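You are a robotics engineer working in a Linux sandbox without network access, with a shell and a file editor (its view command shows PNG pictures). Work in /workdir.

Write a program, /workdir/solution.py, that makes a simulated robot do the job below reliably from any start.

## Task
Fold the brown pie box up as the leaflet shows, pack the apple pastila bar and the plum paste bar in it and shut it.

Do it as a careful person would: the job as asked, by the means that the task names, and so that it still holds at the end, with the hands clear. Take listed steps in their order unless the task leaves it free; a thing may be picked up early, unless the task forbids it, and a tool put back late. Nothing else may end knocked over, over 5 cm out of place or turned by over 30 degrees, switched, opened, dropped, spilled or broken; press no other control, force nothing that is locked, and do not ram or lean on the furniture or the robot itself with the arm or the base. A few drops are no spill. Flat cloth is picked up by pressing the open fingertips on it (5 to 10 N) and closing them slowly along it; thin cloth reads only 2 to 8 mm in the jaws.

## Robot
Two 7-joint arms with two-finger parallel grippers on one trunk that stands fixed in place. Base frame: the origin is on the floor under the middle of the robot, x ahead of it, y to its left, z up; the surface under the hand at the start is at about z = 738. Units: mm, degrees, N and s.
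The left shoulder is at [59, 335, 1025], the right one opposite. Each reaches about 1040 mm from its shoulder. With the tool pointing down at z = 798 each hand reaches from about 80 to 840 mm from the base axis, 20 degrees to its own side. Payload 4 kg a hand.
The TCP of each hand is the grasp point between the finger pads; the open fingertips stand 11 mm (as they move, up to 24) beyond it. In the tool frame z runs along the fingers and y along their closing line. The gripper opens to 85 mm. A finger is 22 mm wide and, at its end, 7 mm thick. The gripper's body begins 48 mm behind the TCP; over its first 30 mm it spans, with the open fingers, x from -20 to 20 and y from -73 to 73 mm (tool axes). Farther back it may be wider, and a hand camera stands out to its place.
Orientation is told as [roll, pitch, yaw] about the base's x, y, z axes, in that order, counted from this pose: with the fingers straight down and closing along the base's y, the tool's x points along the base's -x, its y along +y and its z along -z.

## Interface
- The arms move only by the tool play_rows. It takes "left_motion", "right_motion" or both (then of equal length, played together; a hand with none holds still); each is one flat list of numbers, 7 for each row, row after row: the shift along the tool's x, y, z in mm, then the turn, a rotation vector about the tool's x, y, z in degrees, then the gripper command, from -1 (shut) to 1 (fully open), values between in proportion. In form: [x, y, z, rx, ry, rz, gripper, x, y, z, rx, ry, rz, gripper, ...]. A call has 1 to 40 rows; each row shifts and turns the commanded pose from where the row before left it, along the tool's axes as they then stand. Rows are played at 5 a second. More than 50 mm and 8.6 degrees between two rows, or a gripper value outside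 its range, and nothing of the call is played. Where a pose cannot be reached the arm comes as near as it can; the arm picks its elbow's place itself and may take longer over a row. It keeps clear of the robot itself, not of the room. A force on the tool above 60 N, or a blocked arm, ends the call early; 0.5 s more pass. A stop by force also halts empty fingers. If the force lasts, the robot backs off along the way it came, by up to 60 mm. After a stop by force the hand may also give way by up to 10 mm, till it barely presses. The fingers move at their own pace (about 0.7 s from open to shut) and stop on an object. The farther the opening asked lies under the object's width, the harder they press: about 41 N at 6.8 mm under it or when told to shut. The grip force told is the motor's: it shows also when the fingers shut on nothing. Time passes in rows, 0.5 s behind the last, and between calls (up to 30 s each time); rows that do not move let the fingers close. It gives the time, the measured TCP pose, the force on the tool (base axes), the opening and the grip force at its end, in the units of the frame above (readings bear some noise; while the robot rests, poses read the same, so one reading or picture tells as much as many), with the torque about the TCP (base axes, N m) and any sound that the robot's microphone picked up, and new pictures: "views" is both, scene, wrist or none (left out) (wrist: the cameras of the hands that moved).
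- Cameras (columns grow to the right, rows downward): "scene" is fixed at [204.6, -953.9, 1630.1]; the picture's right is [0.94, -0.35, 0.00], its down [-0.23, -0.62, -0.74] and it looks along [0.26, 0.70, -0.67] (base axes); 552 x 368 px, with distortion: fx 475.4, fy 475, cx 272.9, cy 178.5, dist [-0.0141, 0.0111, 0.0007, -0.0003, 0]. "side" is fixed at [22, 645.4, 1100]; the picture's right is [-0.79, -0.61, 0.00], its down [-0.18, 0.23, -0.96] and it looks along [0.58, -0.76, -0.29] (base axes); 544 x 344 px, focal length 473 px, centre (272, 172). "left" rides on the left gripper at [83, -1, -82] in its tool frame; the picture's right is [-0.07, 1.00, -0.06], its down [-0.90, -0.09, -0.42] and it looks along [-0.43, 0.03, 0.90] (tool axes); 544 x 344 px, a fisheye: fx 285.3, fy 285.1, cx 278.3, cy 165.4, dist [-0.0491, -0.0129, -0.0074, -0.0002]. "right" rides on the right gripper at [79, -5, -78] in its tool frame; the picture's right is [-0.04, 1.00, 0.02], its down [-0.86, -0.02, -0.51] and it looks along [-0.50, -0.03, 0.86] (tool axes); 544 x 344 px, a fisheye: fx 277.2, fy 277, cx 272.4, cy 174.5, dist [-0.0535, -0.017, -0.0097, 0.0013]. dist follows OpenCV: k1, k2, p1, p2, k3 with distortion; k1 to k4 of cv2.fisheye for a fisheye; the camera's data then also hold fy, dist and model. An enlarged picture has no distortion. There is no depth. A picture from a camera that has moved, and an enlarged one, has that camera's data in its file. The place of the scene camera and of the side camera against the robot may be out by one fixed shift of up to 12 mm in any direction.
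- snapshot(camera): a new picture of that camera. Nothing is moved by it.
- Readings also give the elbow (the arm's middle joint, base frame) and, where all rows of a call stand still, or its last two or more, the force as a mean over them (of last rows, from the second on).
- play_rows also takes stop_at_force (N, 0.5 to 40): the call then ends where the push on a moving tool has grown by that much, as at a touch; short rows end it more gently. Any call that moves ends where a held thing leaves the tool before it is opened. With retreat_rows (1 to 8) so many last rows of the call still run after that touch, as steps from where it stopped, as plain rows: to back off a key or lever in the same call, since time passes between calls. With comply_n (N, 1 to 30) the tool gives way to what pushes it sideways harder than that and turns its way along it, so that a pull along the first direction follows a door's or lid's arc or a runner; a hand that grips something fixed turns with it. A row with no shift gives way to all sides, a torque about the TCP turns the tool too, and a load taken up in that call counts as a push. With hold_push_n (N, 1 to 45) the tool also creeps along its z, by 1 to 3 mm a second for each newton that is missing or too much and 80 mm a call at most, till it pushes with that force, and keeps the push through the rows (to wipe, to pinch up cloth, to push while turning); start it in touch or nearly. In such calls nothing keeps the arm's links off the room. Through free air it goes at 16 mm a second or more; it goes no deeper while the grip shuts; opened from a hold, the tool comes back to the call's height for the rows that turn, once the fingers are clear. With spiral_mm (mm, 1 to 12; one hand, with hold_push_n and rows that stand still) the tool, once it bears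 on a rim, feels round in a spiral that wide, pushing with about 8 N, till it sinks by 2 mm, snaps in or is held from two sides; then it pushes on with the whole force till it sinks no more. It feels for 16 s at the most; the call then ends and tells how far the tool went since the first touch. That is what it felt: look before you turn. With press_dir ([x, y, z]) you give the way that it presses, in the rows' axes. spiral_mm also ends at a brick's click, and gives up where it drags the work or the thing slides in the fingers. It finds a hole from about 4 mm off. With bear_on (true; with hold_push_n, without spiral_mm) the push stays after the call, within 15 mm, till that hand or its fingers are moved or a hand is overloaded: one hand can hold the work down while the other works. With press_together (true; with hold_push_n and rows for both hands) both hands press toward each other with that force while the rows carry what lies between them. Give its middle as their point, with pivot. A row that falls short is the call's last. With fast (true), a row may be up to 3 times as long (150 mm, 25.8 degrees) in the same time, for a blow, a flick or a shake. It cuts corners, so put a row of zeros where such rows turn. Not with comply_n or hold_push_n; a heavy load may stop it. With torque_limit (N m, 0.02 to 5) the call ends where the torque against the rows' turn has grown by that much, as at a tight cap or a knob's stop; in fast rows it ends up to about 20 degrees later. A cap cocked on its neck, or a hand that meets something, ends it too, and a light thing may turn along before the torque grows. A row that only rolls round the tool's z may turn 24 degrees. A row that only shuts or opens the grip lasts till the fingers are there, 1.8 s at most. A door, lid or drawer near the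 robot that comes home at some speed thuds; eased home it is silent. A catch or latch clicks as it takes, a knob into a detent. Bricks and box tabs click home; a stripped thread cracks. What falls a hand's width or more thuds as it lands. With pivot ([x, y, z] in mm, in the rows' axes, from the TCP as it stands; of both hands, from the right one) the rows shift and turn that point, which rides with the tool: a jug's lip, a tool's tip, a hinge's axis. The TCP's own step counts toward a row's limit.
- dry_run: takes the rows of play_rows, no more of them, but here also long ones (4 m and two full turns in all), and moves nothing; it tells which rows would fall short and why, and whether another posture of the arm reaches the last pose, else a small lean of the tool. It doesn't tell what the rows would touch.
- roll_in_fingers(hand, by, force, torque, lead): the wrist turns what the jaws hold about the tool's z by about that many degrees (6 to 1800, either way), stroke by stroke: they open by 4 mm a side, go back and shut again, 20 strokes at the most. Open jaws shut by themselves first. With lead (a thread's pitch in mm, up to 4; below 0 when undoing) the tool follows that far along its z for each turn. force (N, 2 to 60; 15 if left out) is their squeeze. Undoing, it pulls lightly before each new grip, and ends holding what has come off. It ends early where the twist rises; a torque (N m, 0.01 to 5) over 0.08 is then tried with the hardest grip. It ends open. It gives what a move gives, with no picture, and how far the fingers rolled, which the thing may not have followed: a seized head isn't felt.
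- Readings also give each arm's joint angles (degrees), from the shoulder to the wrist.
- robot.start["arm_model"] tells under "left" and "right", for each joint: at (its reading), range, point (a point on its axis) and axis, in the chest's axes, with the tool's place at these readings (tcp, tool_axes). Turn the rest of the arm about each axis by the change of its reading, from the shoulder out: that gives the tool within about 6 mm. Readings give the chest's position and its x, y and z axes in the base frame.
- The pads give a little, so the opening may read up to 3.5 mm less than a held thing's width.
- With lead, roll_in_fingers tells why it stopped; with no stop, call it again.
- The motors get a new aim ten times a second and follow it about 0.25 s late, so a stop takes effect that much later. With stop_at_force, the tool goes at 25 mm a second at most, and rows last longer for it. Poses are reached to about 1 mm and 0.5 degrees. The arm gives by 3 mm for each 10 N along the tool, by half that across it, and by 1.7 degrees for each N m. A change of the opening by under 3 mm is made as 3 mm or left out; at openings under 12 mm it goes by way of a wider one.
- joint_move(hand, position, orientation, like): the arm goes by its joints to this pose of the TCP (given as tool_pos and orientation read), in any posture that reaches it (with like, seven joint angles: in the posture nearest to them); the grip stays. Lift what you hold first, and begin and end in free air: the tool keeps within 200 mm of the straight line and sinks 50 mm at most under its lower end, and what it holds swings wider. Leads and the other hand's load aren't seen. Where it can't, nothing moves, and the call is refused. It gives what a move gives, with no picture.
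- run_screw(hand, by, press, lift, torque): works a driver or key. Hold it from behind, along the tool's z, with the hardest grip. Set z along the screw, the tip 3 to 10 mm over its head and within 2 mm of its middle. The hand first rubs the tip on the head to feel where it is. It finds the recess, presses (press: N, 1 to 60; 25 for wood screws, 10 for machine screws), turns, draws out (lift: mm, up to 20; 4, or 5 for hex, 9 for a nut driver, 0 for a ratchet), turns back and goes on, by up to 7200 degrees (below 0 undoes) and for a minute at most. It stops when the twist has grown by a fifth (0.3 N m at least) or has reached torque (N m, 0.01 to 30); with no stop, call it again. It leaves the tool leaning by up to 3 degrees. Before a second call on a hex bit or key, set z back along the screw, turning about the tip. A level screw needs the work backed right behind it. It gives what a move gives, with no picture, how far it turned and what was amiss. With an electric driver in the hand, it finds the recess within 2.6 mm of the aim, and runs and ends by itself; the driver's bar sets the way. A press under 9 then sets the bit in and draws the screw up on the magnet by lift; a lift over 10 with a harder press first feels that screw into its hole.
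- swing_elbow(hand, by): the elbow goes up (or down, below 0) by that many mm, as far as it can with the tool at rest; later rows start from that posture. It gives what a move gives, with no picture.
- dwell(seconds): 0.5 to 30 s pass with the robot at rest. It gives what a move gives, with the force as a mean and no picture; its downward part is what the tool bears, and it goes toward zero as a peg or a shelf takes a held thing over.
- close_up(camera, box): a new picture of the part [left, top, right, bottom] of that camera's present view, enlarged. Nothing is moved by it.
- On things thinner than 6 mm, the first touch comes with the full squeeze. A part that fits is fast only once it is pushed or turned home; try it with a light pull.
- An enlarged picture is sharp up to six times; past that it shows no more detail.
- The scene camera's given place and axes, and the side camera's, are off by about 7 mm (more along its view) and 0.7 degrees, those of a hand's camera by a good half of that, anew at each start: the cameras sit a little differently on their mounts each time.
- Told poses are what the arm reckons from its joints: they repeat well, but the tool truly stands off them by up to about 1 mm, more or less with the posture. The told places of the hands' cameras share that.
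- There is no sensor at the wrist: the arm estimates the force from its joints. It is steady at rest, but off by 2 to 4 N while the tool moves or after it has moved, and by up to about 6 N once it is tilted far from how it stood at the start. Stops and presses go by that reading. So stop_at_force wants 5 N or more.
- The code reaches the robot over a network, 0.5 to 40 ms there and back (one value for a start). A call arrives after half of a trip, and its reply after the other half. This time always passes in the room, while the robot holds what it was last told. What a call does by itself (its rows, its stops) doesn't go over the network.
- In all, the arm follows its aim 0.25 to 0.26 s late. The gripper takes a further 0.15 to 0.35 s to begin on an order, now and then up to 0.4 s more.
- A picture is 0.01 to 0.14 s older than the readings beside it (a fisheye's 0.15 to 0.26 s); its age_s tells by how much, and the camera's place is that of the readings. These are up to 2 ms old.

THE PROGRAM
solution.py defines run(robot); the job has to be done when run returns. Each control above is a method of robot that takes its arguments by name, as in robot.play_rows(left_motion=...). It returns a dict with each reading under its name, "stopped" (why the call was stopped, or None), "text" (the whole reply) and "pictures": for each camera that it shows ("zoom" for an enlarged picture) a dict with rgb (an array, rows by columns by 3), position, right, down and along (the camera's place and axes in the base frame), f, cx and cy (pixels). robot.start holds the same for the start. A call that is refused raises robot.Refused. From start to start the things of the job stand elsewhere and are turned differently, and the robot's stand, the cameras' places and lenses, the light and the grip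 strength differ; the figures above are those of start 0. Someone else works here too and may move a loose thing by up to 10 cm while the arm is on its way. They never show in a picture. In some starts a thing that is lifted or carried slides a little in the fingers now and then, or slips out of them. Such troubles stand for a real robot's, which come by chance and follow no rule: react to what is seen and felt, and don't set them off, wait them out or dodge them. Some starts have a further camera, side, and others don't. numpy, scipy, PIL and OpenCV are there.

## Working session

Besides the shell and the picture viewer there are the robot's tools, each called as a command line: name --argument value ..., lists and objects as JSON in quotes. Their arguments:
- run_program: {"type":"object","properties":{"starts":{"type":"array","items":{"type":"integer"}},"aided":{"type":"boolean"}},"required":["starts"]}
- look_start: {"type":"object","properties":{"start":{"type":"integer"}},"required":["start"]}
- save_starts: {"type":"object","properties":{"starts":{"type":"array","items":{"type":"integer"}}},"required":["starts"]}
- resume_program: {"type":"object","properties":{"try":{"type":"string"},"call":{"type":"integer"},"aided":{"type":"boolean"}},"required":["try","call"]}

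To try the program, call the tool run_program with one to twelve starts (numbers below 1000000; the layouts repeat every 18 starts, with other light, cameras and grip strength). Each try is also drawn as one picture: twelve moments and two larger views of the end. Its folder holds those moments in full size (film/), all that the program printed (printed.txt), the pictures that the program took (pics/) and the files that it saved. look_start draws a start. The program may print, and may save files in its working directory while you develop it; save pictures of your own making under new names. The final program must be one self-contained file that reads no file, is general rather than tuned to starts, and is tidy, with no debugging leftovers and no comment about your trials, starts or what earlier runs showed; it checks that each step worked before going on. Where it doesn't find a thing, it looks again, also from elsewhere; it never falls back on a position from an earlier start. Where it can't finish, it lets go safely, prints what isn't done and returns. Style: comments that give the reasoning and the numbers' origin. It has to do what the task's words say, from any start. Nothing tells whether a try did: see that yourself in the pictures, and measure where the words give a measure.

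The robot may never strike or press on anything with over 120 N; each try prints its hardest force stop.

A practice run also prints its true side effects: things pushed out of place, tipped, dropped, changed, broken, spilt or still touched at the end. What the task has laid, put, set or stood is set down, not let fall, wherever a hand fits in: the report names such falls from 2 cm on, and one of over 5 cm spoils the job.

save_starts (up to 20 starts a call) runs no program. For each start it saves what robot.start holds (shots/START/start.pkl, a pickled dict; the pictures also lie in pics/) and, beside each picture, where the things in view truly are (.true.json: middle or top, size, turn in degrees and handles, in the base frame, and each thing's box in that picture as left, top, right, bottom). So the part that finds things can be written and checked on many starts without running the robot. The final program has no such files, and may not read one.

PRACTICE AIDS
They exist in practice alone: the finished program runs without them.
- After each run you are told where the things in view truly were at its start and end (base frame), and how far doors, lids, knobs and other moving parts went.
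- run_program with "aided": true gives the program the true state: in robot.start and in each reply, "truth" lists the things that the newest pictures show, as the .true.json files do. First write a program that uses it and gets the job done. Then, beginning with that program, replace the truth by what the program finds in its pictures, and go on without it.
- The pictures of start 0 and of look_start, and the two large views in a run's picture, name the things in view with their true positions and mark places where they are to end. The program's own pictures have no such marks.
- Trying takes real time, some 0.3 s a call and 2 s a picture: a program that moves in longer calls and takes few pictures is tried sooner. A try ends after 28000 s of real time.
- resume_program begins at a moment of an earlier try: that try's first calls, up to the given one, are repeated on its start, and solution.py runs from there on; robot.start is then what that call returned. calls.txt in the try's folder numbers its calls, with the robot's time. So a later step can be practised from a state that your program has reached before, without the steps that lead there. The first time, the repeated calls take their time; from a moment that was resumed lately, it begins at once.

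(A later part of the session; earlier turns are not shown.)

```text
truly, at the start (base frame, mm): brown pie box middle [484.0, -354.0, 737.0], turned 171.0 degrees; apple pastila bar middle [504.0, 49.0, 755.0], turned 75.0 degrees; brown pie box inside top [484.0, -355.0, 739.0], turned 171.0 degrees; plum paste bar middle [583.0, 68.0, 755.0], turned 74.0 degrees; brown pie box back wall middle [469.0, -456.0, 737.0], turned to -0.0 degrees (shut 90.0, open 0.0); brown pie box lid middle [454.0, -553.0, 737.0], turned to 0.0 degrees (shut 90.0, open 0.0); brown pie box right back ear middle [362.0, -440.0, 737.0], turned to 0.0 degrees (shut 90.0, open 0.0); brown pie box right lid wing middle [357.0, -542.0, 737.0], turned to 0.0 degrees (shut 90.0, open 0.0); brown pie box left back ear middle [576.0, -472.0, 737.0], turned to 0.0 degrees (shut 90.0, open 0.0); brown pie box left lid wing middle [550.0, -571.0, 737.0], turned to 0.0 degrees (shut 90.0, open 0.0); brown pie box lid flap middle [440.0, -646.0, 737.0], turned to 0.0 degrees (shut 90.0, open 0.0); brown pie box right side middle [377.0, -337.0, 737.0], turned to -0.0 degrees (shut 90.0, open 0.0); brown pie box left side middle [592.0, -370.0, 737.0], turned to -0.0 degrees (shut 90.0, open 0.0); brown pie box front wall middle [500.0, -251.0, 737.0], turned to -0.0 degrees (shut 90.0, open 0.0); brown pie box right front ear middle [393.0, -233.0, 737.0], turned to -0.0 degrees (shut 90.0, open 0.0); brown pie box left front ear middle [607.0, -265.0, 737.0], turned to -0.0 degrees (shut 90.0, open 0.0)
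truly, at the end (base frame, mm): brown pie box middle [536.0, -198.0, 737.0], turned 168.0 degrees; apple pastila bar middle [548.0, -161.0, 749.0], turned 167.0 degrees; brown pie box inside top [536.0, -199.0, 739.0], turned 168.0 degrees; plum paste bar middle [533.0, -218.0, 749.0], turned 168.0 degrees; brown pie box back wall middle [520.0, -275.0, 763.0], turned to 87.7 degrees (shut 90.0, open 0.0); brown pie box right back ear middle [468.0, -259.0, 763.0], turned to 89.5 degrees (shut 90.0, open 0.0); brown pie box left back ear middle [574.0, -282.0, 763.0], turned to 89.5 degrees (shut 90.0, open 0.0); brown pie box lid middle [535.0, -204.0, 786.0], turned to 94.1 degrees (shut 90.0, open 0.0); brown pie box right lid wing middle [461.0, -186.0, 767.0], turned to 95.0 degrees (shut 90.0, open 0.0); brown pie box right side middle [455.0, -180.0, 763.0], turned to 89.7 degrees (shut 90.0, open 0.0); brown pie box left lid wing middle [610.0, -218.0, 767.0], turned to 94.8 degrees (shut 90.0, open 0.0); brown pie box left side middle [617.0, -215.0, 763.0], turned to 89.6 degrees (shut 90.0, open 0.0); pie box leaflet middle [827.0, -430.0, 868.0], turned -84.0 degrees; brown pie box wall top middle [552.0, -124.0, 789.0], turned to 88.7 degrees (shut 90.0, open 0.0); orange t-shirt middle [567.0, -819.0, 768.0], its own corners (two of the hem, then the upper outer ends) [[562.0, -898.0, 737.0], [563.0, -825.0, 737.0], [671.0, -782.0, 737.0], [484.0, -864.0, 737.0]], the middle of its top edge [600.0, -739.0, 741.0], 21% lying open
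truly, parts that move: brown pie box back wall turns from 90 (shut) to 0 (open) degrees: -0 at the start, -1.8 to 90.5 on the way, 87.7 at the end; brown pie box lid turns from 90 (shut) to 0 (open) degrees: 0 at the start, -2.1 to 94.1 on the way, 94.1 at the end; brown pie box right back ear turns from 90 (shut) to 0 (open) degrees: 0 at the start, -78.9 to 150.2 on the way, 89.5 at the end; brown pie box right lid wing turns from 90 (shut) to 0 (open) degrees: 0 at the start, 0 to 172 on the way, 95 at the end; brown pie box left back ear turns from 90 (shut) to 0 (open) degrees: 0 at the start, -77.7 to 150.1 on the way, 89.5 at the end; brown pie box left lid wing turns from 90 (shut) to 0 (open) degrees: 0 at the start, 0 to 172 on the way, 94.8 at the end; brown pie box lid flap turns from 90 (shut) to 0 (open) degrees: 0 at the start, -0.2 to 105.7 on the way, 85.6 at the end; brown pie box right side turns from 90 (shut) to 0 (open) degrees: -0 at the start, -0 to 161.4 on the way, 89.7 at the end
The box is folded, packed and shut.

start 189: the program ran to its end; ended at 835 s after 265 calls; force stops 0; side effects: none; picture: runs/117_start189/film.png
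truly, at the start (base frame, mm): brown pie box middle [623.0, -236.0, 747.0], turned 172.0 degrees; apple pastila bar middle [591.0, 150.0, 764.0], turned 125.0 degrees; brown pie box inside top [623.0, -237.0, 748.0], turned 172.0 degrees; plum paste bar middle [558.0, 79.0, 764.0], turned -57.0 degrees; sweets board middle [577.0, 118.0, 751.0], turned 48.0 degrees; brown pie box right side middle [519.0, -221.0, 747.0], turned to -0.0 degrees (shut 90.0, open 0.0); brown pie box inner wall middle [645.0, -87.0, 747.0], turned to 0.0 degrees (shut 90.0, open 0.0); brown pie box right front ear middle [533.0, -122.0, 747.0], turned to -0.0 degrees (shut 90.0, open 0.0); brown pie box right back ear middle [505.0, -315.0, 747.0], turned to 0.0 degrees (shut 90.0, open 0.0); brown pie box wall top middle [641.0, -113.0, 747.0], turned to -0.0 degrees (shut 90.0, open 0.0); brown pie box front wall middle [637.0, -141.0, 747.0], turned to -0.0 degrees (shut 90.0, open 0.0); brown pie box right lid wing middle [502.0, -410.0, 747.0], turned to 0.0 degrees (shut 90.0, open 0.0); brown pie box back wall middle [610.0, -331.0, 747.0], turned to -0.0 degrees (shut 90.0, open 0.0); brown pie box lid middle [597.0, -421.0, 747.0], turned to 0.0 degrees (shut 90.0, open 0.0); brown pie box left front ear middle [742.0, -152.0, 747.0], turned to -0.0 degrees (shut 90.0, open 0.0)
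truly, at the end (base frame, mm): brown pie box middle [564.0, -162.0, 747.0], turned 166.0 degrees; apple pastila bar middle [571.0, -128.0, 759.0], turned 166.0 degrees; brown pie box inside top [563.0, -164.0, 748.0], turned 166.0 degrees; plum paste bar middle [555.0, -188.0, 759.0], turned -14.0 degrees; brown pie box right back ear middle [494.0, -216.0, 771.0], turned to 89.4 degrees (shut 90.0, open 0.0); brown pie box back wall middle [546.0, -233.0, 771.0], turned to 87.4 degrees (shut 90.0, open 0.0); brown pie box left back ear middle [600.0, -242.0, 771.0], turned to 89.4 degrees (shut 90.0, open 0.0); orange t-shirt middle [645.0, -697.0, 777.0], its own corners (two of the hem, then the upper outer ends) [[652.0, -776.0, 747.0], [641.0, -704.0, 746.0], [742.0, -645.0, 746.0], [570.0, -754.0, 746.0]], the middle of its top edge [665.0, -613.0, 750.0], 21% lying open; sweets board middle [577.0, 118.0, 751.0], turned 48.0 degrees; brown pie box lid middle [562.0, -169.0, 794.0], turned to 93.0 degrees (shut 90.0, open 0.0); brown pie box right lid wing middle [489.0, -148.0, 776.0], turned to 94.5 degrees (shut 90.0, open 0.0); brown pie box right side middle [484.0, -143.0, 771.0], turned to 89.9 degrees (shut 90.0, open 0.0); brown pie box left lid wing middle [636.0, -184.0, 776.0], turned to 94.5 degrees (shut 90.0, open 0.0); brown pie box left side middle [643.0, -182.0, 771.0], turned to 89.8 degrees (shut 90.0, open 0.0)
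truly, parts that move: brown pie box right side turns from 90 (shut) to 0 (open) degrees: -0 at the start, -0 to 161.5 on the way, 89.9 at the end; brown pie box inner wall turns from 90 (shut) to 0 (open) degrees: 0 at the start, 0 to 108.8 on the way, 86.9 at the end; brown pie box right front ear turns from 90 (shut) to 0 (open) degrees: -0 at the start, -78.9 to 149.4 on the way, 89.6 at the end; brown pie box right back ear turns from 90 (shut) to 0 (open) degrees: 0 at the start, -78.9 to 150.6 on the way, 89.4 at the end; brown pie box wall top turns from 90 (shut) to 0 (open) degrees: -0 at the start, -0.2 to 97.3 on the way, 92.2 at the end; brown pie box front wall turns from 90 (shut) to 0 (open) degrees: -0 at the start, -0 to 90.5 on the way, 89.4 at the end; brown pie box right lid wing turns from 90 (shut) to 0 (open) degrees: 0 at the start, 0 to 172 on the way, 94.5 at the end; brown pie box back wall turns from 90 (shut) to 0 (open) degrees: -0 at the start, -1.1 to 90.5 on the way, 87.4 at the end
The box is folded, packed and shut.

start 190: the program ran to its end; ended at 844 s after 266 calls; force stops 0; side effects: none; picture: runs/117_start190/film.png
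truly, at the start (base frame, mm): brown pie box middle [566.0, -242.0, 739.0], turned -169.0 degrees; apple pastila bar middle [437.0, 100.0, 756.0], turned 84.0 degrees; brown pie box inside top [566.0, -244.0, 740.0], turned -169.0 degrees; plum paste bar middle [523.0, 112.0, 756.0], turned 97.0 degrees; sweets board middle [486.0, 105.0, 743.0], turned 173.0 degrees; brown pie box right back ear middle [477.0, -365.0, 739.0], turned to 0.0 degrees (shut 90.0, open 0.0); brown pie box right side middle [457.0, -264.0, 739.0], turned to -0.0 degrees (shut 90.0, open 0.0); brown pie box back wall middle [586.0, -346.0, 739.0], turned to -0.0 degrees (shut 90.0, open 0.0); brown pie box right lid wing middle [508.0, -467.0, 739.0], turned to 0.0 degrees (shut 90.0, open 0.0); brown pie box right front ear middle [437.0, -161.0, 739.0], turned to -0.0 degrees (shut 90.0, open 0.0); brown pie box lid middle [605.0, -445.0, 739.0], turned to 0.0 degrees (shut 90.0, open 0.0); brown pie box front wall middle [545.0, -139.0, 739.0], turned to -0.0 degrees (shut 90.0, open 0.0); brown pie box inner wall middle [533.0, -76.0, 739.0], turned to 0.0 degrees (shut 90.0, open 0.0); brown pie box left back ear middle [694.0, -322.0, 739.0], turned to 0.0 degrees (shut 90.0, open 0.0); brown pie box left side middle [675.0, -221.0, 739.0], turned to -0.0 degrees (shut 90.0, open 0.0); brown pie box wall top middle [539.0, -107.0, 739.0], turned to -0.0 degrees (shut 90.0, open 0.0)
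truly, at the end (base frame, mm): brown pie box middle [567.0, -128.0, 739.0], turned 168.0 degrees; apple pastila bar middle [577.0, -92.0, 751.0], turned 167.0 degrees; brown pie box inside top [567.0, -130.0, 740.0], turned 168.0 degrees; plum paste bar middle [563.0, -150.0, 751.0], turned 168.0 degrees; brown pie box right back ear middle [500.0, -189.0, 768.0], turned to 89.5 degrees (shut 90.0, open 0.0); brown pie box back wall middle [551.0, -204.0, 768.0], turned to 87.8 degrees (shut 90.0, open 0.0); sweets board middle [487.0, 105.0, 743.0], turned 173.0 degrees; orange t-shirt middle [665.0, -699.0, 769.0], its own corners (two of the hem, then the upper outer ends) [[676.0, -778.0, 739.0], [661.0, -706.0, 739.0], [759.0, -642.0, 739.0], [592.0, -760.0, 739.0]], the middle of its top edge [680.0, -614.0, 742.0], 21% lying open; brown pie box left back ear middle [603.0, -211.0, 768.0], turned to 89.5 degrees (shut 90.0, open 0.0); brown pie box lid middle [565.0, -135.0, 795.0], turned to 92.7 degrees (shut 90.0, open 0.0)
truly, parts that move: brown pie box right back ear turns from 90 (shut) to 0 (open) degrees: 0 at the start, -78.9 to 149.3 on the way, 89.5 at the end; brown pie box right side turns from 90 (shut) to 0 (open) degrees: -0 at the start, -0 to 161.8 on the way, 89.7 at the end; brown pie box back wall turns from 90 (shut) to 0 (open) degrees: -0 at the start, -1.9 to 90.4 on the way, 87.8 at the end; brown pie box right lid wing turns from 90 (shut) to 0 (open) degrees: 0 at the start, -0.5 to 172 on the way, 95.4 at the end; brown pie box right front ear turns from 90 (shut) to 0 (open) degrees: -0 at the start, -78.9 to 149.6 on the way, 89.6 at the end; brown pie box lid turns from 90 (shut) to 0 (open) degrees: 0 at the start, -1.9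 to 92.7 on the way, 92.7 at the end; brown pie box front wall turns from 90 (shut) to 0 (open) degrees: -0 at the start, -1.3 to 90.5 on the way, 89.5 at the end; brown pie box inner wall turns from 90 (shut) to 0 (open) degrees: 0 at the start, 0 to 128.6 on the way, 89.7 at the end
The box is folded, packed and shut.

start 191: the program ran to its end; ended at 1009 s after 346 calls; force stops 0; side effects: none; picture: runs/117_start191/film.png
truly, at the start (base frame, mm): brown pie box middle [439.0, -225.0, 738.0], turned 171.0 degrees; apple pastila bar middle [596.0, 134.0, 755.0], turned -102.0 degrees; brown pie box inside top [439.0, -226.0, 739.0], turned 171.0 degrees; plum paste bar middle [671.0, 180.0, 755.0], turned 88.0 degrees; brown pie box left back ear middle [528.0, -337.0, 738.0], turned to 0.0 degrees (shut 90.0, open 0.0); brown pie box left side middle [544.0, -242.0, 738.0], turned to -0.0 degrees (shut 90.0, open 0.0); brown pie box back wall middle [423.0, -323.0, 738.0], turned to -0.0 degrees (shut 90.0, open 0.0); brown pie box left lid wing middle [501.0, -434.0, 738.0], turned to 0.0 degrees (shut 90.0, open 0.0); sweets board middle [633.0, 161.0, 742.0], turned -178.0 degrees; brown pie box left front ear middle [559.0, -145.0, 738.0], turned to -0.0 degrees (shut 90.0, open 0.0); brown pie box lid middle [408.0, -416.0, 738.0], turned to -0.0 degrees (shut 90.0, open 0.0); pie box leaflet middle [792.0, -220.0, 869.0], turned -88.0 degrees; brown pie box front wall middle [455.0, -126.0, 738.0], turned to -0.0 degrees (shut 90.0, open 0.0); brown pie box right back ear middle [319.0, -303.0, 738.0], turned to 0.0 degrees (shut 90.0, open 0.0); brown pie box wall top middle [460.0, -95.0, 738.0], turned to -0.0 degrees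 (shut 90.0, open 0.0); brown pie box right side middle [334.0, -208.0, 738.0], turned to -0.0 degrees (shut 90.0, open 0.0)
truly, at the end (base frame, mm): brown pie box middle [540.0, -132.0, 738.0], turned 166.0 degrees; apple pastila bar middle [541.0, -132.0, 750.0], turned -14.0 degrees; brown pie box inside top [539.0, -134.0, 739.0], turned 166.0 degrees; plum paste bar middle [671.0, 180.0, 755.0], turned 88.0 degrees; brown pie box wall top middle [556.0, -66.0, 794.0], turned to 88.2 degrees (shut 90.0, open 0.0); brown pie box lid flap middle [493.0, -325.0, 895.0], turned to 53.5 degrees (shut 90.0, open 0.0); brown pie box right side middle [464.0, -114.0, 766.0], turned to 89.6 degrees (shut 90.0, open 0.0); brown pie box right front ear middle [509.0, -55.0, 766.0], turned to 89.6 degrees (shut 90.0, open 0.0); brown pie box right lid wing middle [436.0, -256.0, 840.0], turned to 95.2 degrees (shut 90.0, open 0.0); brown pie box inner wall middle [555.0, -70.0, 767.0], turned to 91.0 degrees (shut 90.0, open 0.0); brown pie box front wall middle [557.0, -63.0, 766.0], turned to 89.5 degrees (shut 90.0, open 0.0); brown pie box right back ear middle [476.0, -188.0, 766.0], turned to 87.4 degrees (shut 90.0, open 0.0); brown pie box left front ear middle [603.0, -77.0, 766.0], turned to 89.6 degrees (shut 90.0, open 0.0); brown pie box lid middle [502.0, -286.0, 823.0], turned to 7.0 degrees (shut 90.0, open 0.0); brown pie box back wall middle [518.0, -222.0, 756.0], turned to 40.6 degrees (shut 90.0, open 0.0); orange t-shirt middle [543.0, -716.0, 768.0], its own corners (two of the hem, then the upper outer ends) [[542.0, -795.0, 738.0], [538.0, -723.0, 738.0], [644.0, -674.0, 737.0], [462.0, -765.0, 737.0]], the middle of its top edge [571.0, -634.0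, 741.0], 21% lying open
truly, parts that move: brown pie box left back ear turns from 90 (shut) to 0 (open) degrees: 0 at the start, -78.9 to 149.8 on the way, 87 at the end; brown pie box left side turns from 90 (shut) to 0 (open) degrees: -0 at the start, -0 to 161.4 on the way, 89.6 at the end; brown pie box back wall turns from 90 (shut) to 0 (open) degrees: -0 at the start, -1.7 to 90.4 on the way, 40.6 at the end; brown pie box left lid wing turns from 90 (shut) to 0 (open) degrees: 0 at the start, 0 to 172 on the way, 95.3 at the end; brown pie box left front ear turns from 90 (shut) to 0 (open) degrees: -0 at the start, -78.9 to 150.5 on the way, 89.6 at the end; brown pie box lid turns from 90 (shut) to 0 (open) degrees: -0 at the start, -1.5 to 20.2 on the way, 7 at the end; brown pie box front wall turns from 90 (shut) to 0 (open) degrees: -0 at the start, -0 to 90.5 on the way, 89.5 at the end; brown pie box right back ear turns from 90 (shut) to 0 (open) degrees: 0 at the start, -78.9 to 150.5 on the way, 87.4 at the end
Stopped: the apple pastila bar can't be laid in the box. Not done: pack the apple pastila bar, pack the plum paste bar, shut the box

start 192: the program ran to its end; ended at 808 s after 257 calls; force stops 0; side effects: none; picture: runs/117_start192/film.png
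truly, at the start (base frame, mm): brown pie box middle [581.0, -277.0, 746.0], turned -179.0 degrees; apple pastila bar middle [510.0, 108.0, 764.0], turned -141.0 degrees; brown pie box inside top [581.0, -279.0, 748.0], turned -179.0 degrees; plum paste bar middle [471.0, 164.0, 764.0], turned 43.0 degrees; brown pie box right back ear middle [480.0, -389.0, 746.0], turned to 0.0 degrees (shut 90.0, open 0.0); brown pie box back wall middle [584.0, -387.0, 746.0], turned to -0.0 degrees (shut 90.0, open 0.0); brown pie box right lid wing middle [493.0, -497.0, 746.0], turned to 0.0 degrees (shut 90.0, open 0.0); brown pie box right side middle [477.0, -280.0, 746.0], turned to -0.0 degrees (shut 90.0, open 0.0); brown pie box lid middle [587.0, -492.0, 746.0], turned to 0.0 degrees (shut 90.0, open 0.0); sweets board middle [510.0, 133.0, 751.0], turned 135.0 degrees; brown pie box left back ear middle [688.0, -384.0, 746.0], turned to 0.0 degrees (shut 90.0, open 0.0); brown pie box left lid wing middle [681.0, -492.0, 746.0], turned to 0.0 degrees (shut 90.0, open 0.0); brown pie box left side middle [686.0, -274.0, 746.0], turned to -0.0 degrees (shut 90.0, open 0.0); brown pie box right front ear middle [474.0, -169.0, 746.0], turned to -0.0 degrees (shut 90.0, open 0.0); brown pie box lid flap middle [589.0, -592.0, 746.0], turned to 0.0 degrees (shut 90.0, open 0.0); brown pie box front wall middle [578.0, -167.0, 746.0], turned to -0.0 degrees (shut 90.0, open 0.0)
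truly, at the end (base frame, mm): brown pie box middle [541.0, -125.0, 746.0], turned 166.0 degrees; apple pastila bar middle [553.0, -85.0, 758.0], turned 166.0 degrees; brown pie box inside top [541.0, -127.0, 748.0], turned 166.0 degrees; plum paste bar middle [537.0, -143.0, 758.0], turned -14.0 degrees; sweets board middle [510.0, 133.0, 751.0], turned 135.0 degrees; brown pie box back wall middle [521.0, -208.0, 772.0], turned to 87.6 degrees (shut 90.0, open 0.0); brown pie box right back ear middle [473.0, -192.0, 772.0], turned to 89.5 degrees (shut 90.0, open 0.0); brown pie box left back ear middle [571.0, -216.0, 772.0], turned to 89.5 degrees (shut 90.0, open 0.0); orange t-shirt middle [635.0, -712.0, 776.0], its own corners (two of the hem, then the upper outer ends) [[646.0, -791.0, 746.0], [632.0, -719.0, 746.0], [729.0, -655.0, 746.0], [563.0, -773.0, 746.0]], the middle of its top edge [651.0, -627.0, 750.0], 21% lying open; brown pie box lid middle [540.0, -132.0, 798.0], turned to 92.6 degrees (shut 90.0, open 0.0); brown pie box right lid wing middle [470.0, -112.0, 778.0], turned to 95.1 degrees (shut 90.0, open 0.0)
truly, parts that move: brown pie box right back ear turns from 90 (shut) to 0 (open) degrees: 0 at the start, -78.9 to 149.9 on the way, 89.5 at the end; brown pie box back wall turns from 90 (shut) to 0 (open) degrees: -0 at the start, -2.1 to 90.5 on the way, 87.6 at the end; brown pie box right lid wing turns from 90 (shut) to 0 (open) degrees: 0 at the start, -0.8 to 172 on the way, 95.1 at the end; brown pie box right side turns from 90 (shut) to 0 (open) degrees: -0 at the start, -0 to 161.4 on the way, 89.7 at the end; brown pie box lid turns from 90 (shut) to 0 (open) degrees: 0 at the start, -2.4 to 92.6 on the way, 92.6 at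 the end; brown pie box left back ear turns from 90 (shut) to 0 (open) degrees: 0 at the start, -76.8 to 150.4 on the way, 89.5 at the end; brown pie box left lid wing turns from 90 (shut) to 0 (open) degrees: 0 at the start, 0 to 172 on the way, 95 at the end; brown pie box left side turns from 90 (shut) to 0 (open) degrees: -0 at the start, -0 to 160.7 on the way, 89.7 at the end
The box is folded, packed and shut.

start 193: the program ran to its end; ended at 792 s after 252 calls; force stops 0; side effects: none; picture: runs/117_start193/film.png
truly, at the start (base frame, mm): brown pie box middle [580.0, -177.0, 732.0], turned 175.0 degrees; apple pastila bar middle [453.0, 117.0, 750.0], turned -24.0 degrees; brown pie box inside top [580.0, -179.0, 733.0], turned 175.0 degrees; plum paste bar middle [504.0, 201.0, 750.0], turned -16.0 degrees; brown pie box right back ear middle [466.0, -274.0, 732.0], turned to 0.0 degrees (shut 90.0, open 0.0); brown pie box right lid wing middle [467.0, -380.0, 732.0], turned to 0.0 degrees (shut 90.0, open 0.0); brown pie box back wall middle [570.0, -284.0, 732.0], turned to -0.0 degrees (shut 90.0, open 0.0); brown pie box lid middle [561.0, -386.0, 732.0], turned to 0.0 degrees (shut 90.0, open 0.0); brown pie box right side middle [476.0, -168.0, 732.0], turned to -0.0 degrees (shut 90.0, open 0.0); brown pie box left lid wing middle [654.0, -398.0, 732.0], turned to 0.0 degrees (shut 90.0, open 0.0); brown pie box lid flap middle [552.0, -483.0, 732.0], turned to 0.0 degrees (shut 90.0, open 0.0); brown pie box left back ear middle [675.0, -294.0, 732.0], turned to 0.0 degrees (shut 90.0, open 0.0); sweets board middle [474.0, 161.0, 736.0], turned -116.0 degrees; brown pie box left side middle [685.0, -187.0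, 732.0], turned to -0.0 degrees (shut 90.0, open 0.0); brown pie box right front ear middle [486.0, -59.0, 732.0], turned to -0.0 degrees (shut 90.0, open 0.0); brown pie box front wall middle [590.0, -70.0, 732.0], turned to -0.0 degrees (shut 90.0, open 0.0)
truly, at the end (base frame, mm): brown pie box middle [536.0, -126.0, 732.0], turned 165.0 degrees; apple pastila bar middle [547.0, -86.0, 744.0], turned -15.0 degrees; brown pie box inside top [536.0, -128.0, 733.0], turned 165.0 degrees; plum paste bar middle [532.0, -145.0, 744.0], turned -15.0 degrees; orange t-shirt middle [572.0, -682.0, 762.0], its own corners (two of the hem, then the upper outer ends) [[574.0, -761.0, 732.0], [568.0, -689.0, 732.0], [672.0, -636.0, 731.0], [494.0, -734.0, 731.0]], the middle of its top edge [597.0, -599.0, 735.0], 21% lying open; sweets board middle [474.0, 161.0, 736.0], turned -116.0 degrees; brown pie box back wall middle [514.0, -207.0, 757.0], turned to 87.5 degrees (shut 90.0, open 0.0); brown pie box right back ear middle [465.0, -190.0, 757.0], turned to 89.4 degrees (shut 90.0, open 0.0); brown pie box left back ear middle [566.0, -216.0, 757.0], turned to 89.4 degrees (shut 90.0, open 0.0); brown pie box lid middle [534.0, -133.0, 781.0], turned to 92.7 degrees (shut 90.0, open 0.0)
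truly, parts that move: brown pie box right back ear turns from 90 (shut) to 0 (open) degrees: 0 at the start, -78.9 to 149.7 on the way, 89.4 at the end; brown pie box right lid wing turns from 90 (shut) to 0 (open) degrees: 0 at the start, -0.7 to 172 on the way, 94.7 at the end; brown pie box back wall turns from 90 (shut) to 0 (open) degrees: -0 at the start, -1.8 to 90.5 on the way, 87.5 at the end; brown pie box lid turns from 90 (shut) to 0 (open) degrees: 0 at the start, -2.1 to 92.7 on the way, 92.7 at the end; brown pie box right side turns from 90 (shut) to 0 (open) degrees: -0 at the start, -0 to 161.4 on the way, 89.7 at the end; brown pie box left lid wing turns from 90 (shut) to 0 (open) degrees: 0 at the start, 0 to 172 on the way, 94.4 at the end; brown pie box lid flap turns from 90 (shut) to 0 (open) degrees: 0 at the start, -1.5 to 102.7 on the way, 87 at the end; brown pie box left back ear turns from 90 (shut) to 0 (open) degrees: 0 at the start, -76.7 to 150.5 on the way, 89.4 at the end
The box is folded, packed and shut.

start 194: the program ran to its end; ended at 803 s after 253 calls; force stops 0; side effects: none; picture: runs/117_start194/film.png
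truly, at the start (base frame, mm): brown pie box middle [465.0, -145.0, 733.0], turned -177.0 degrees; apple pastila bar middle [591.0, 164.0, 751.0], turned 171.0 degrees; brown pie box inside top [465.0, -147.0, 734.0], turned -177.0 degrees; plum paste bar middle [569.0, 105.0, 751.0], turned 171.0 degrees; sweets board middle [575.0, 145.0, 737.0], turned 81.0 degrees; brown pie box back wall middle [471.0, -247.0, 733.0], turned to -0.0 degrees (shut 90.0, open 0.0); brown pie box lid middle [476.0, -343.0, 733.0], turned to 0.0 degrees (shut 90.0, open 0.0); brown pie box left back ear middle [577.0, -238.0, 733.0], turned to 0.0 degrees (shut 90.0, open 0.0); brown pie box right back ear middle [364.0, -250.0, 733.0], turned to 0.0 degrees (shut 90.0, open 0.0); brown pie box left lid wing middle [572.0, -341.0, 733.0], turned to 0.0 degrees (shut 90.0, open 0.0); brown pie box right lid wing middle [381.0, -351.0, 733.0], turned to 0.0 degrees (shut 90.0, open 0.0); brown pie box inner wall middle [456.0, 19.0, 733.0], turned to 0.0 degrees (shut 90.0, open 0.0); brown pie box left side middle [572.0, -139.0, 733.0], turned to -0.0 degrees (shut 90.0, open 0.0); brown pie box right side middle [358.0, -151.0, 733.0], turned to -0.0 degrees (shut 90.0, open 0.0); brown pie box lid flap middle [481.0, -434.0, 733.0], turned to 0.0 degrees (shut 90.0, open 0.0); brown pie box wall top middle [458.0, -12.0, 733.0], turned to -0.0 degrees (shut 90.0, open 0.0)
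truly, at the end (base frame, mm): brown pie box middle [540.0, -123.0, 733.0], turned 166.0 degrees; apple pastila bar middle [549.0, -91.0, 745.0], turned 165.0 degrees; brown pie box inside top [539.0, -124.0, 734.0], turned 166.0 degrees; plum paste bar middle [534.0, -149.0, 745.0], turned 166.0 degrees; orange t-shirt middle [526.0, -639.0, 763.0], its own corners (two of the hem, then the upper outer ends) [[527.0, -718.0, 733.0], [522.0, -646.0, 732.0], [627.0, -595.0, 732.0], [447.0, -690.0, 732.0]], the middle of its top edge [553.0, -557.0, 736.0], 21% lying open; brown pie box back wall middle [522.0, -195.0, 761.0], turned to 87.9 degrees (shut 90.0, open 0.0); sweets board middle [575.0, 145.0, 737.0], turned 81.0 degrees; brown pie box right back ear middle [475.0, -179.0, 761.0], turned to 89.5 degrees (shut 90.0, open 0.0); brown pie box left back ear middle [571.0, -203.0, 761.0], turned to 89.5 degrees (shut 90.0, open 0.0); brown pie box lid middle [538.0, -130.0, 787.0], turned to 93.6 degrees (shut 90.0, open 0.0)
truly, parts that move: brown pie box back wall turns from 90 (shut) to 0 (open) degrees: -0 at the start, -1.7 to 90.4 on the way, 87.9 at the end; brown pie box lid turns from 90 (shut) to 0 (open) degrees: 0 at the start, -2.4 to 93.6 on the way, 93.6 at the end; brown pie box left back ear turns from 90 (shut) to 0 (open) degrees: 0 at the start, -78.9 to 149.8 on the way, 89.5 at the end; brown pie box right back ear turns from 90 (shut) to 0 (open) degrees: 0 at the start, -78.9 to 150.2 on the way, 89.5 at the end; brown pie box left lid wing turns from 90 (shut) to 0 (open) degrees: 0 at the start, 0 to 172 on the way, 95.4 at the end; brown pie box right lid wing turns from 90 (shut) to 0 (open) degrees: 0 at the start, -0.2 to 172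 on the way, 95.4 at the end; brown pie box inner wall turns from 90 (shut) to 0 (open) degrees: 0 at the start, 0 to 130.9 on the way, 90 at the end; brown pie box left side turns from 90 (shut) to 0 (open) degrees: -0 at the start, -0 to 161.5 on the way, 89.6 at the end
The box is folded, packed and shut.

start 196: the program ran to its end; ended at 787 s after 252 calls; force stops 0; side effects: none; picture: runs/117_start196/film.png
truly, at the start (base frame, mm): brown pie box middle [550.0, -223.0, 742.0], turned 166.0 degrees; apple pastila bar middle [498.0, 128.0, 761.0], turned 167.0 degrees; brown pie box inside top [550.0, -225.0, 743.0], turned 166.0 degrees; plum paste bar middle [519.0, 204.0, 761.0], turned 170.0 degrees; brown pie box right side middle [450.0, -199.0, 742.0], turned to -0.0 degrees (shut 90.0, open 0.0); brown pie box right back ear middle [424.0, -306.0, 742.0], turned to 0.0 degrees (shut 90.0, open 0.0); brown pie box back wall middle [524.0, -333.0, 742.0], turned to -0.0 degrees (shut 90.0, open 0.0); sweets board middle [517.0, 166.0, 747.0], turned 75.0 degrees; brown pie box right front ear middle [476.0, -93.0, 742.0], turned to -0.0 degrees (shut 90.0, open 0.0); brown pie box front wall middle [577.0, -114.0, 742.0], turned to -0.0 degrees (shut 90.0, open 0.0); brown pie box left side middle [651.0, -248.0, 742.0], turned to -0.0 degrees (shut 90.0, open 0.0); brown pie box left back ear middle [625.0, -354.0, 742.0], turned to 0.0 degrees (shut 90.0, open 0.0); brown pie box right lid wing middle [408.0, -420.0, 742.0], turned to 0.0 degrees (shut 90.0, open 0.0); brown pie box lid middle [499.0, -438.0, 742.0], turned to 0.0 degrees (shut 90.0, open 0.0); brown pie box wall top middle [584.0, -82.0, 742.0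], turned to -0.0 degrees (shut 90.0, open 0.0); brown pie box left front ear middle [676.0, -142.0, 742.0], turned to -0.0 degrees (shut 90.0, open 0.0)
truly, at the end (base frame, mm): brown pie box middle [543.0, -123.0, 742.0], turned 166.0 degrees; apple pastila bar middle [554.0, -81.0, 754.0], turned 166.0 degrees; brown pie box inside top [543.0, -125.0, 743.0], turned 166.0 degrees; plum paste bar middle [540.0, -140.0, 754.0], turned 166.0 degrees; orange t-shirt middle [577.0, -657.0, 772.0], its own corners (two of the hem, then the upper outer ends) [[578.0, -737.0, 742.0], [573.0, -664.0, 742.0], [677.0, -612.0, 741.0], [498.0, -709.0, 741.0]], the middle of its top edge [603.0, -575.0, 745.0], 21% lying open; sweets board middle [517.0, 166.0, 747.0], turned 75.0 degrees; brown pie box back wall middle [523.0, -205.0, 771.0], turned to 87.8 degrees (shut 90.0, open 0.0); brown pie box right back ear middle [480.0, -190.0, 771.0], turned to 89.5 degrees (shut 90.0, open 0.0); brown pie box left back ear middle [568.0, -212.0, 771.0], turned to 89.5 degrees (shut 90.0, open 0.0); brown pie box lid middle [542.0, -130.0, 800.0], turned to 92.2 degrees (shut 90.0, open 0.0)
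truly, parts that move: brown pie box right side turns from 90 (shut) to 0 (open) degrees: -0 at the start, -0 to 161.6 on the way, 89.7 at the end; brown pie box right back ear turns from 90 (shut) to 0 (open) degrees: 0 at the start, -78.9 to 150.1 on the way, 89.5 at the end; brown pie box back wall turns from 90 (shut) to 0 (open) degrees: -0 at the start, -2.5 to 90.4 on the way, 87.8 at the end; brown pie box right front ear turns from 90 (shut) to 0 (open) degrees: -0 at the start, -78.9 to 150.1 on the way, 89.6 at the end; brown pie box front wall turns from 90 (shut) to 0 (open) degrees: -0 at the start, -0.2 to 90.4 on the way, 89.5 at the end; brown pie box left side turns from 90 (shut) to 0 (open) degrees: -0 at the start, -0 to 161 on the way, 89.7 at the end; brown pie box left back ear turns from 90 (shut) to 0 (open) degrees: 0 at the start, -77.5 to 150.2 on the way, 89.5 at the end; brown pie box right lid wing turns from 90 (shut) to 0 (open) degrees: 0 at the start, -0.2 to 172 on the way, 95.2 at the end
The box is folded, packed and shut.
```

```bash
cd /workdir
python3 - <<'E'
import glob,cv2,numpy as np
ps=sorted(glob.glob('runs/117_start191/pics/*left.png'))[5:]
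print([p.split('/')[-1][:-9] for p in ps])
tiles=[]
for p in ps[:12]:
    im=cv2.resize(cv2.imread(p),(408,258)); cv2.putText(im,p.split('/')[-1][:-9],(5,20),0,0.7,(0,255,255),2); tiles.append(im)
cv2.imwrite('tmp/pack191.png',np.vstack([np.hstack(tiles[i:i+4]) for i in (0,4,8)]))
E
cat $(ls runs/117_start191/pics/*left.json | tail -1); echo; sed -n 283,332p solution.py; sed -n 538,594p solution.py
```

```text
['232', '233', '234', '235', '248', '253', '255', '256', '269', '274', '275', '276', '289', '294', '295', '296', '309', '314', '315', '316', '329', '334', '335', '336', '349', '354', '355', '356', '369', '374', '375', '376', '390', '395']
{"position": [541.0, -112.1, 1002.1], "right": [-0.3025, -0.9532, 0.0046], "down": [-0.9437, 0.3002, 0.1388], "along": [-0.1337, 0.0376, -0.9903], "f": 276.1, "cx": 285.3, "cy": 174.9, "fy": 275.9, "dist": [-0.0382, -0.0101, -0.0054, 0.0014], "model": "fisheye", "age_s": 0.232}
class View:
    """A picture of a hand's camera. `mount` corrects the camera's told place and axes."""

    def __init__(self, picture, hand, mount):
        self.hand, self.mount = hand, mount
        self.lens = {key: picture[key] for key in ("f", "fy", "cx", "cy", "dist")}
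        self.told = vec(*picture["position"]), vec(picture["right"], picture["down"],
                                                    picture["along"]).T
        self.lab = cv2.cvtColor(picture["rgb"].astype(np.float32) / 255, cv2.COLOR_RGB2Lab)

    def pose(self):
        position, axes = self.told
        return position + axes @ self.mount[:3], axes @ turn(self.mount[3:], 1)

    def project(self, points):
        """Pixels of points of the base frame, by OpenCV's fisheye model."""
        position, axes = self.pose()
        x, y, z = np.moveaxis((points - position) @ axes, -1, 0)
        radius = np.hypot(x, y) + 1e-9
        angle = np.arctan2(radius, z)
        scale = angle * np.polyval([*self.lens["dist"][::-1], 1], angle ** 2) / radius
        scale = np.where(angle < 1.0, scale, 1e3)  # the picture is black from about 1 rad on
        return np.stack([self.lens["cx"] + self.lens["f"] * x * scale,
                         self.lens["cy"] + self.lens["fy"] * y * scale], -1)

    def colours(self, points):
        """Lab colours at a two-dimensional array of points; NaN outside the picture."""
        pixels = self.project(points).astype(np.float32)
        return cv2.remap(self.lab, pixels[..., 0], pixels[..., 1], cv2.INTER_LINEAR,
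                         borderValue=(np.nan,) * 3)


class Plan:
    """A level grid in the base frame, onto which pictures are laid as if seen from above."""

    def __init__(self, middle, half, z, cell):
        self.corner, self.cell, self.z = vec(*middle[:2]) - half, cell, z
        rows, columns = np.mgrid[:int(2 * half[0] / cell), :int(2 * half[1] / cell)]
        self.points = np.dstack([self.corner[0] + rows * cell, self.corner[1] + columns * cell,
                                 np.full(rows.shape, z)])
        self.shape = rows.shape

    def cells(self, points):
        return (np.asarray(points)[..., :2] - self.corner) / self.cell


# Light and shadow change the lightness more than the hue, so it counts for less.
LAB_WEIGHT = np.float32([0.5, 1, 1])


# ---------------------------------------------------------------------------- the bars

# Weights for Lab's a and b under which a wrapper, yellow or purple, reads 60 or more.
BARS = {"apple pastila bar": (0.0, 1.1), "plum paste bar": (1.8, -1.2)}
BAR_LENGTH, BAR_WIDTH, BAR_HEIGHT, BAR_ROUNDING = 108, 44, 21, 4.2
LABEL_LENGTH, LABEL_WIDTH = 78, 33.8


class Bar(Frame):
    """The middle of a bar's upper face, with X along the bar; `up` is that face's normal."""

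    def __init__(self, origin, yaw, up=(0, 0, 1), width=BAR_WIDTH):
        super().__init__(*origin, yaw)
        self.up, self.width, self.height = vec(*up), width, BAR_WIDTH + BAR_HEIGHT - width


def label_lines(top, roll=0, pitch=0):
    x, y = LABEL_LENGTH / 2, LABEL_WIDTH / 2
    edges = vec([(6 - x, y, 0), (x - 6, y, 0)], [(x, y - 5, 0), (x, 5 - y, 0)])
    edges = np.r_[edges, -edges] @ turn((roll, pitch, 0), 1).T + (0, 0, top)
    return [(0, x0, y0, x1, y1, z0, z1) for (x0, y0, z0), (x1, y1, z1) in edges]


def find_label(view, hue, table):
    """The Bar with a wrapper of this hue whose label a picture shows, or None."""
    plan = Plan(view.pose()[0], (280, 360), table + 27, 2)
    image = view.colours(plan.points)
    wrapper = np.nan_to_num(np.clip(chroma(image) @ np.float32(hue), 0, 60))
    dimness = np.maximum(np.nanpercentile(image[..., 0], 99.5) - image[..., 0], 0)
    off_white = np.nan_to_num(np.linalg.norm(chroma(image), axis=2) + dimness / 4, nan=60)
    cells = np.moveaxis(np.mgrid[-32:33, -32:33], 0, -1) * plan.cell
    guesses = []
    for yaw in range(0, 180, 5):
        spots = abs(cells @ about_z(yaw)[:2, :2])
        label = (spots < (LABEL_LENGTH / 2, LABEL_WIDTH / 2)).all(2)
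        rim = (spots < (BAR_LENGTH / 2, BAR_WIDTH / 2)).all(2) & ~label
        # A bar shows as a white label with a rim of the wrapper's colour all round it.
        scores = (cv2.filter2D(wrapper, -1, rim / rim.sum() - label / label.sum())
                  - cv2.filter2D(off_white, -1, label / label.sum()) / 2)
        best = np.unravel_index(scores.argmax(), plan.shape)
        guesses.append((scores[best], *plan.points[best][:2], yaw))
    score, x, y, yaw = max(guesses)
    if score < 5:
        return None
    # The label's size in the picture tells how high it lies, and its shape how it is tilted.
    guess = Frame(x, y, table, yaw)
    fits = [fit([view], label_lines, guess, sizes, (3, 2.5, 2, 2))
            for sizes in ((27,), (27, 0, 0), (27, -25, 0), (27, 25, 0))]
    frame, (top, *tilt), share = max(fits[1:], key=lambda result: result[2])
    # A level label is preferred where it fits, since its height comes out truer.
    if fits[0][2] >= (min(share, 0.88) if np.hypot(*tilt) < 12 else share):
        (frame, (top,), share), tilt = fits[0], (0, 0)
    if share < 0.8 or not 12 < top < 58:
        return None
    return Bar(frame.to_base((0, 0, top)), frame.yaw, frame.axes @ turn((*tilt, 0), 1)[:, 2])
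```

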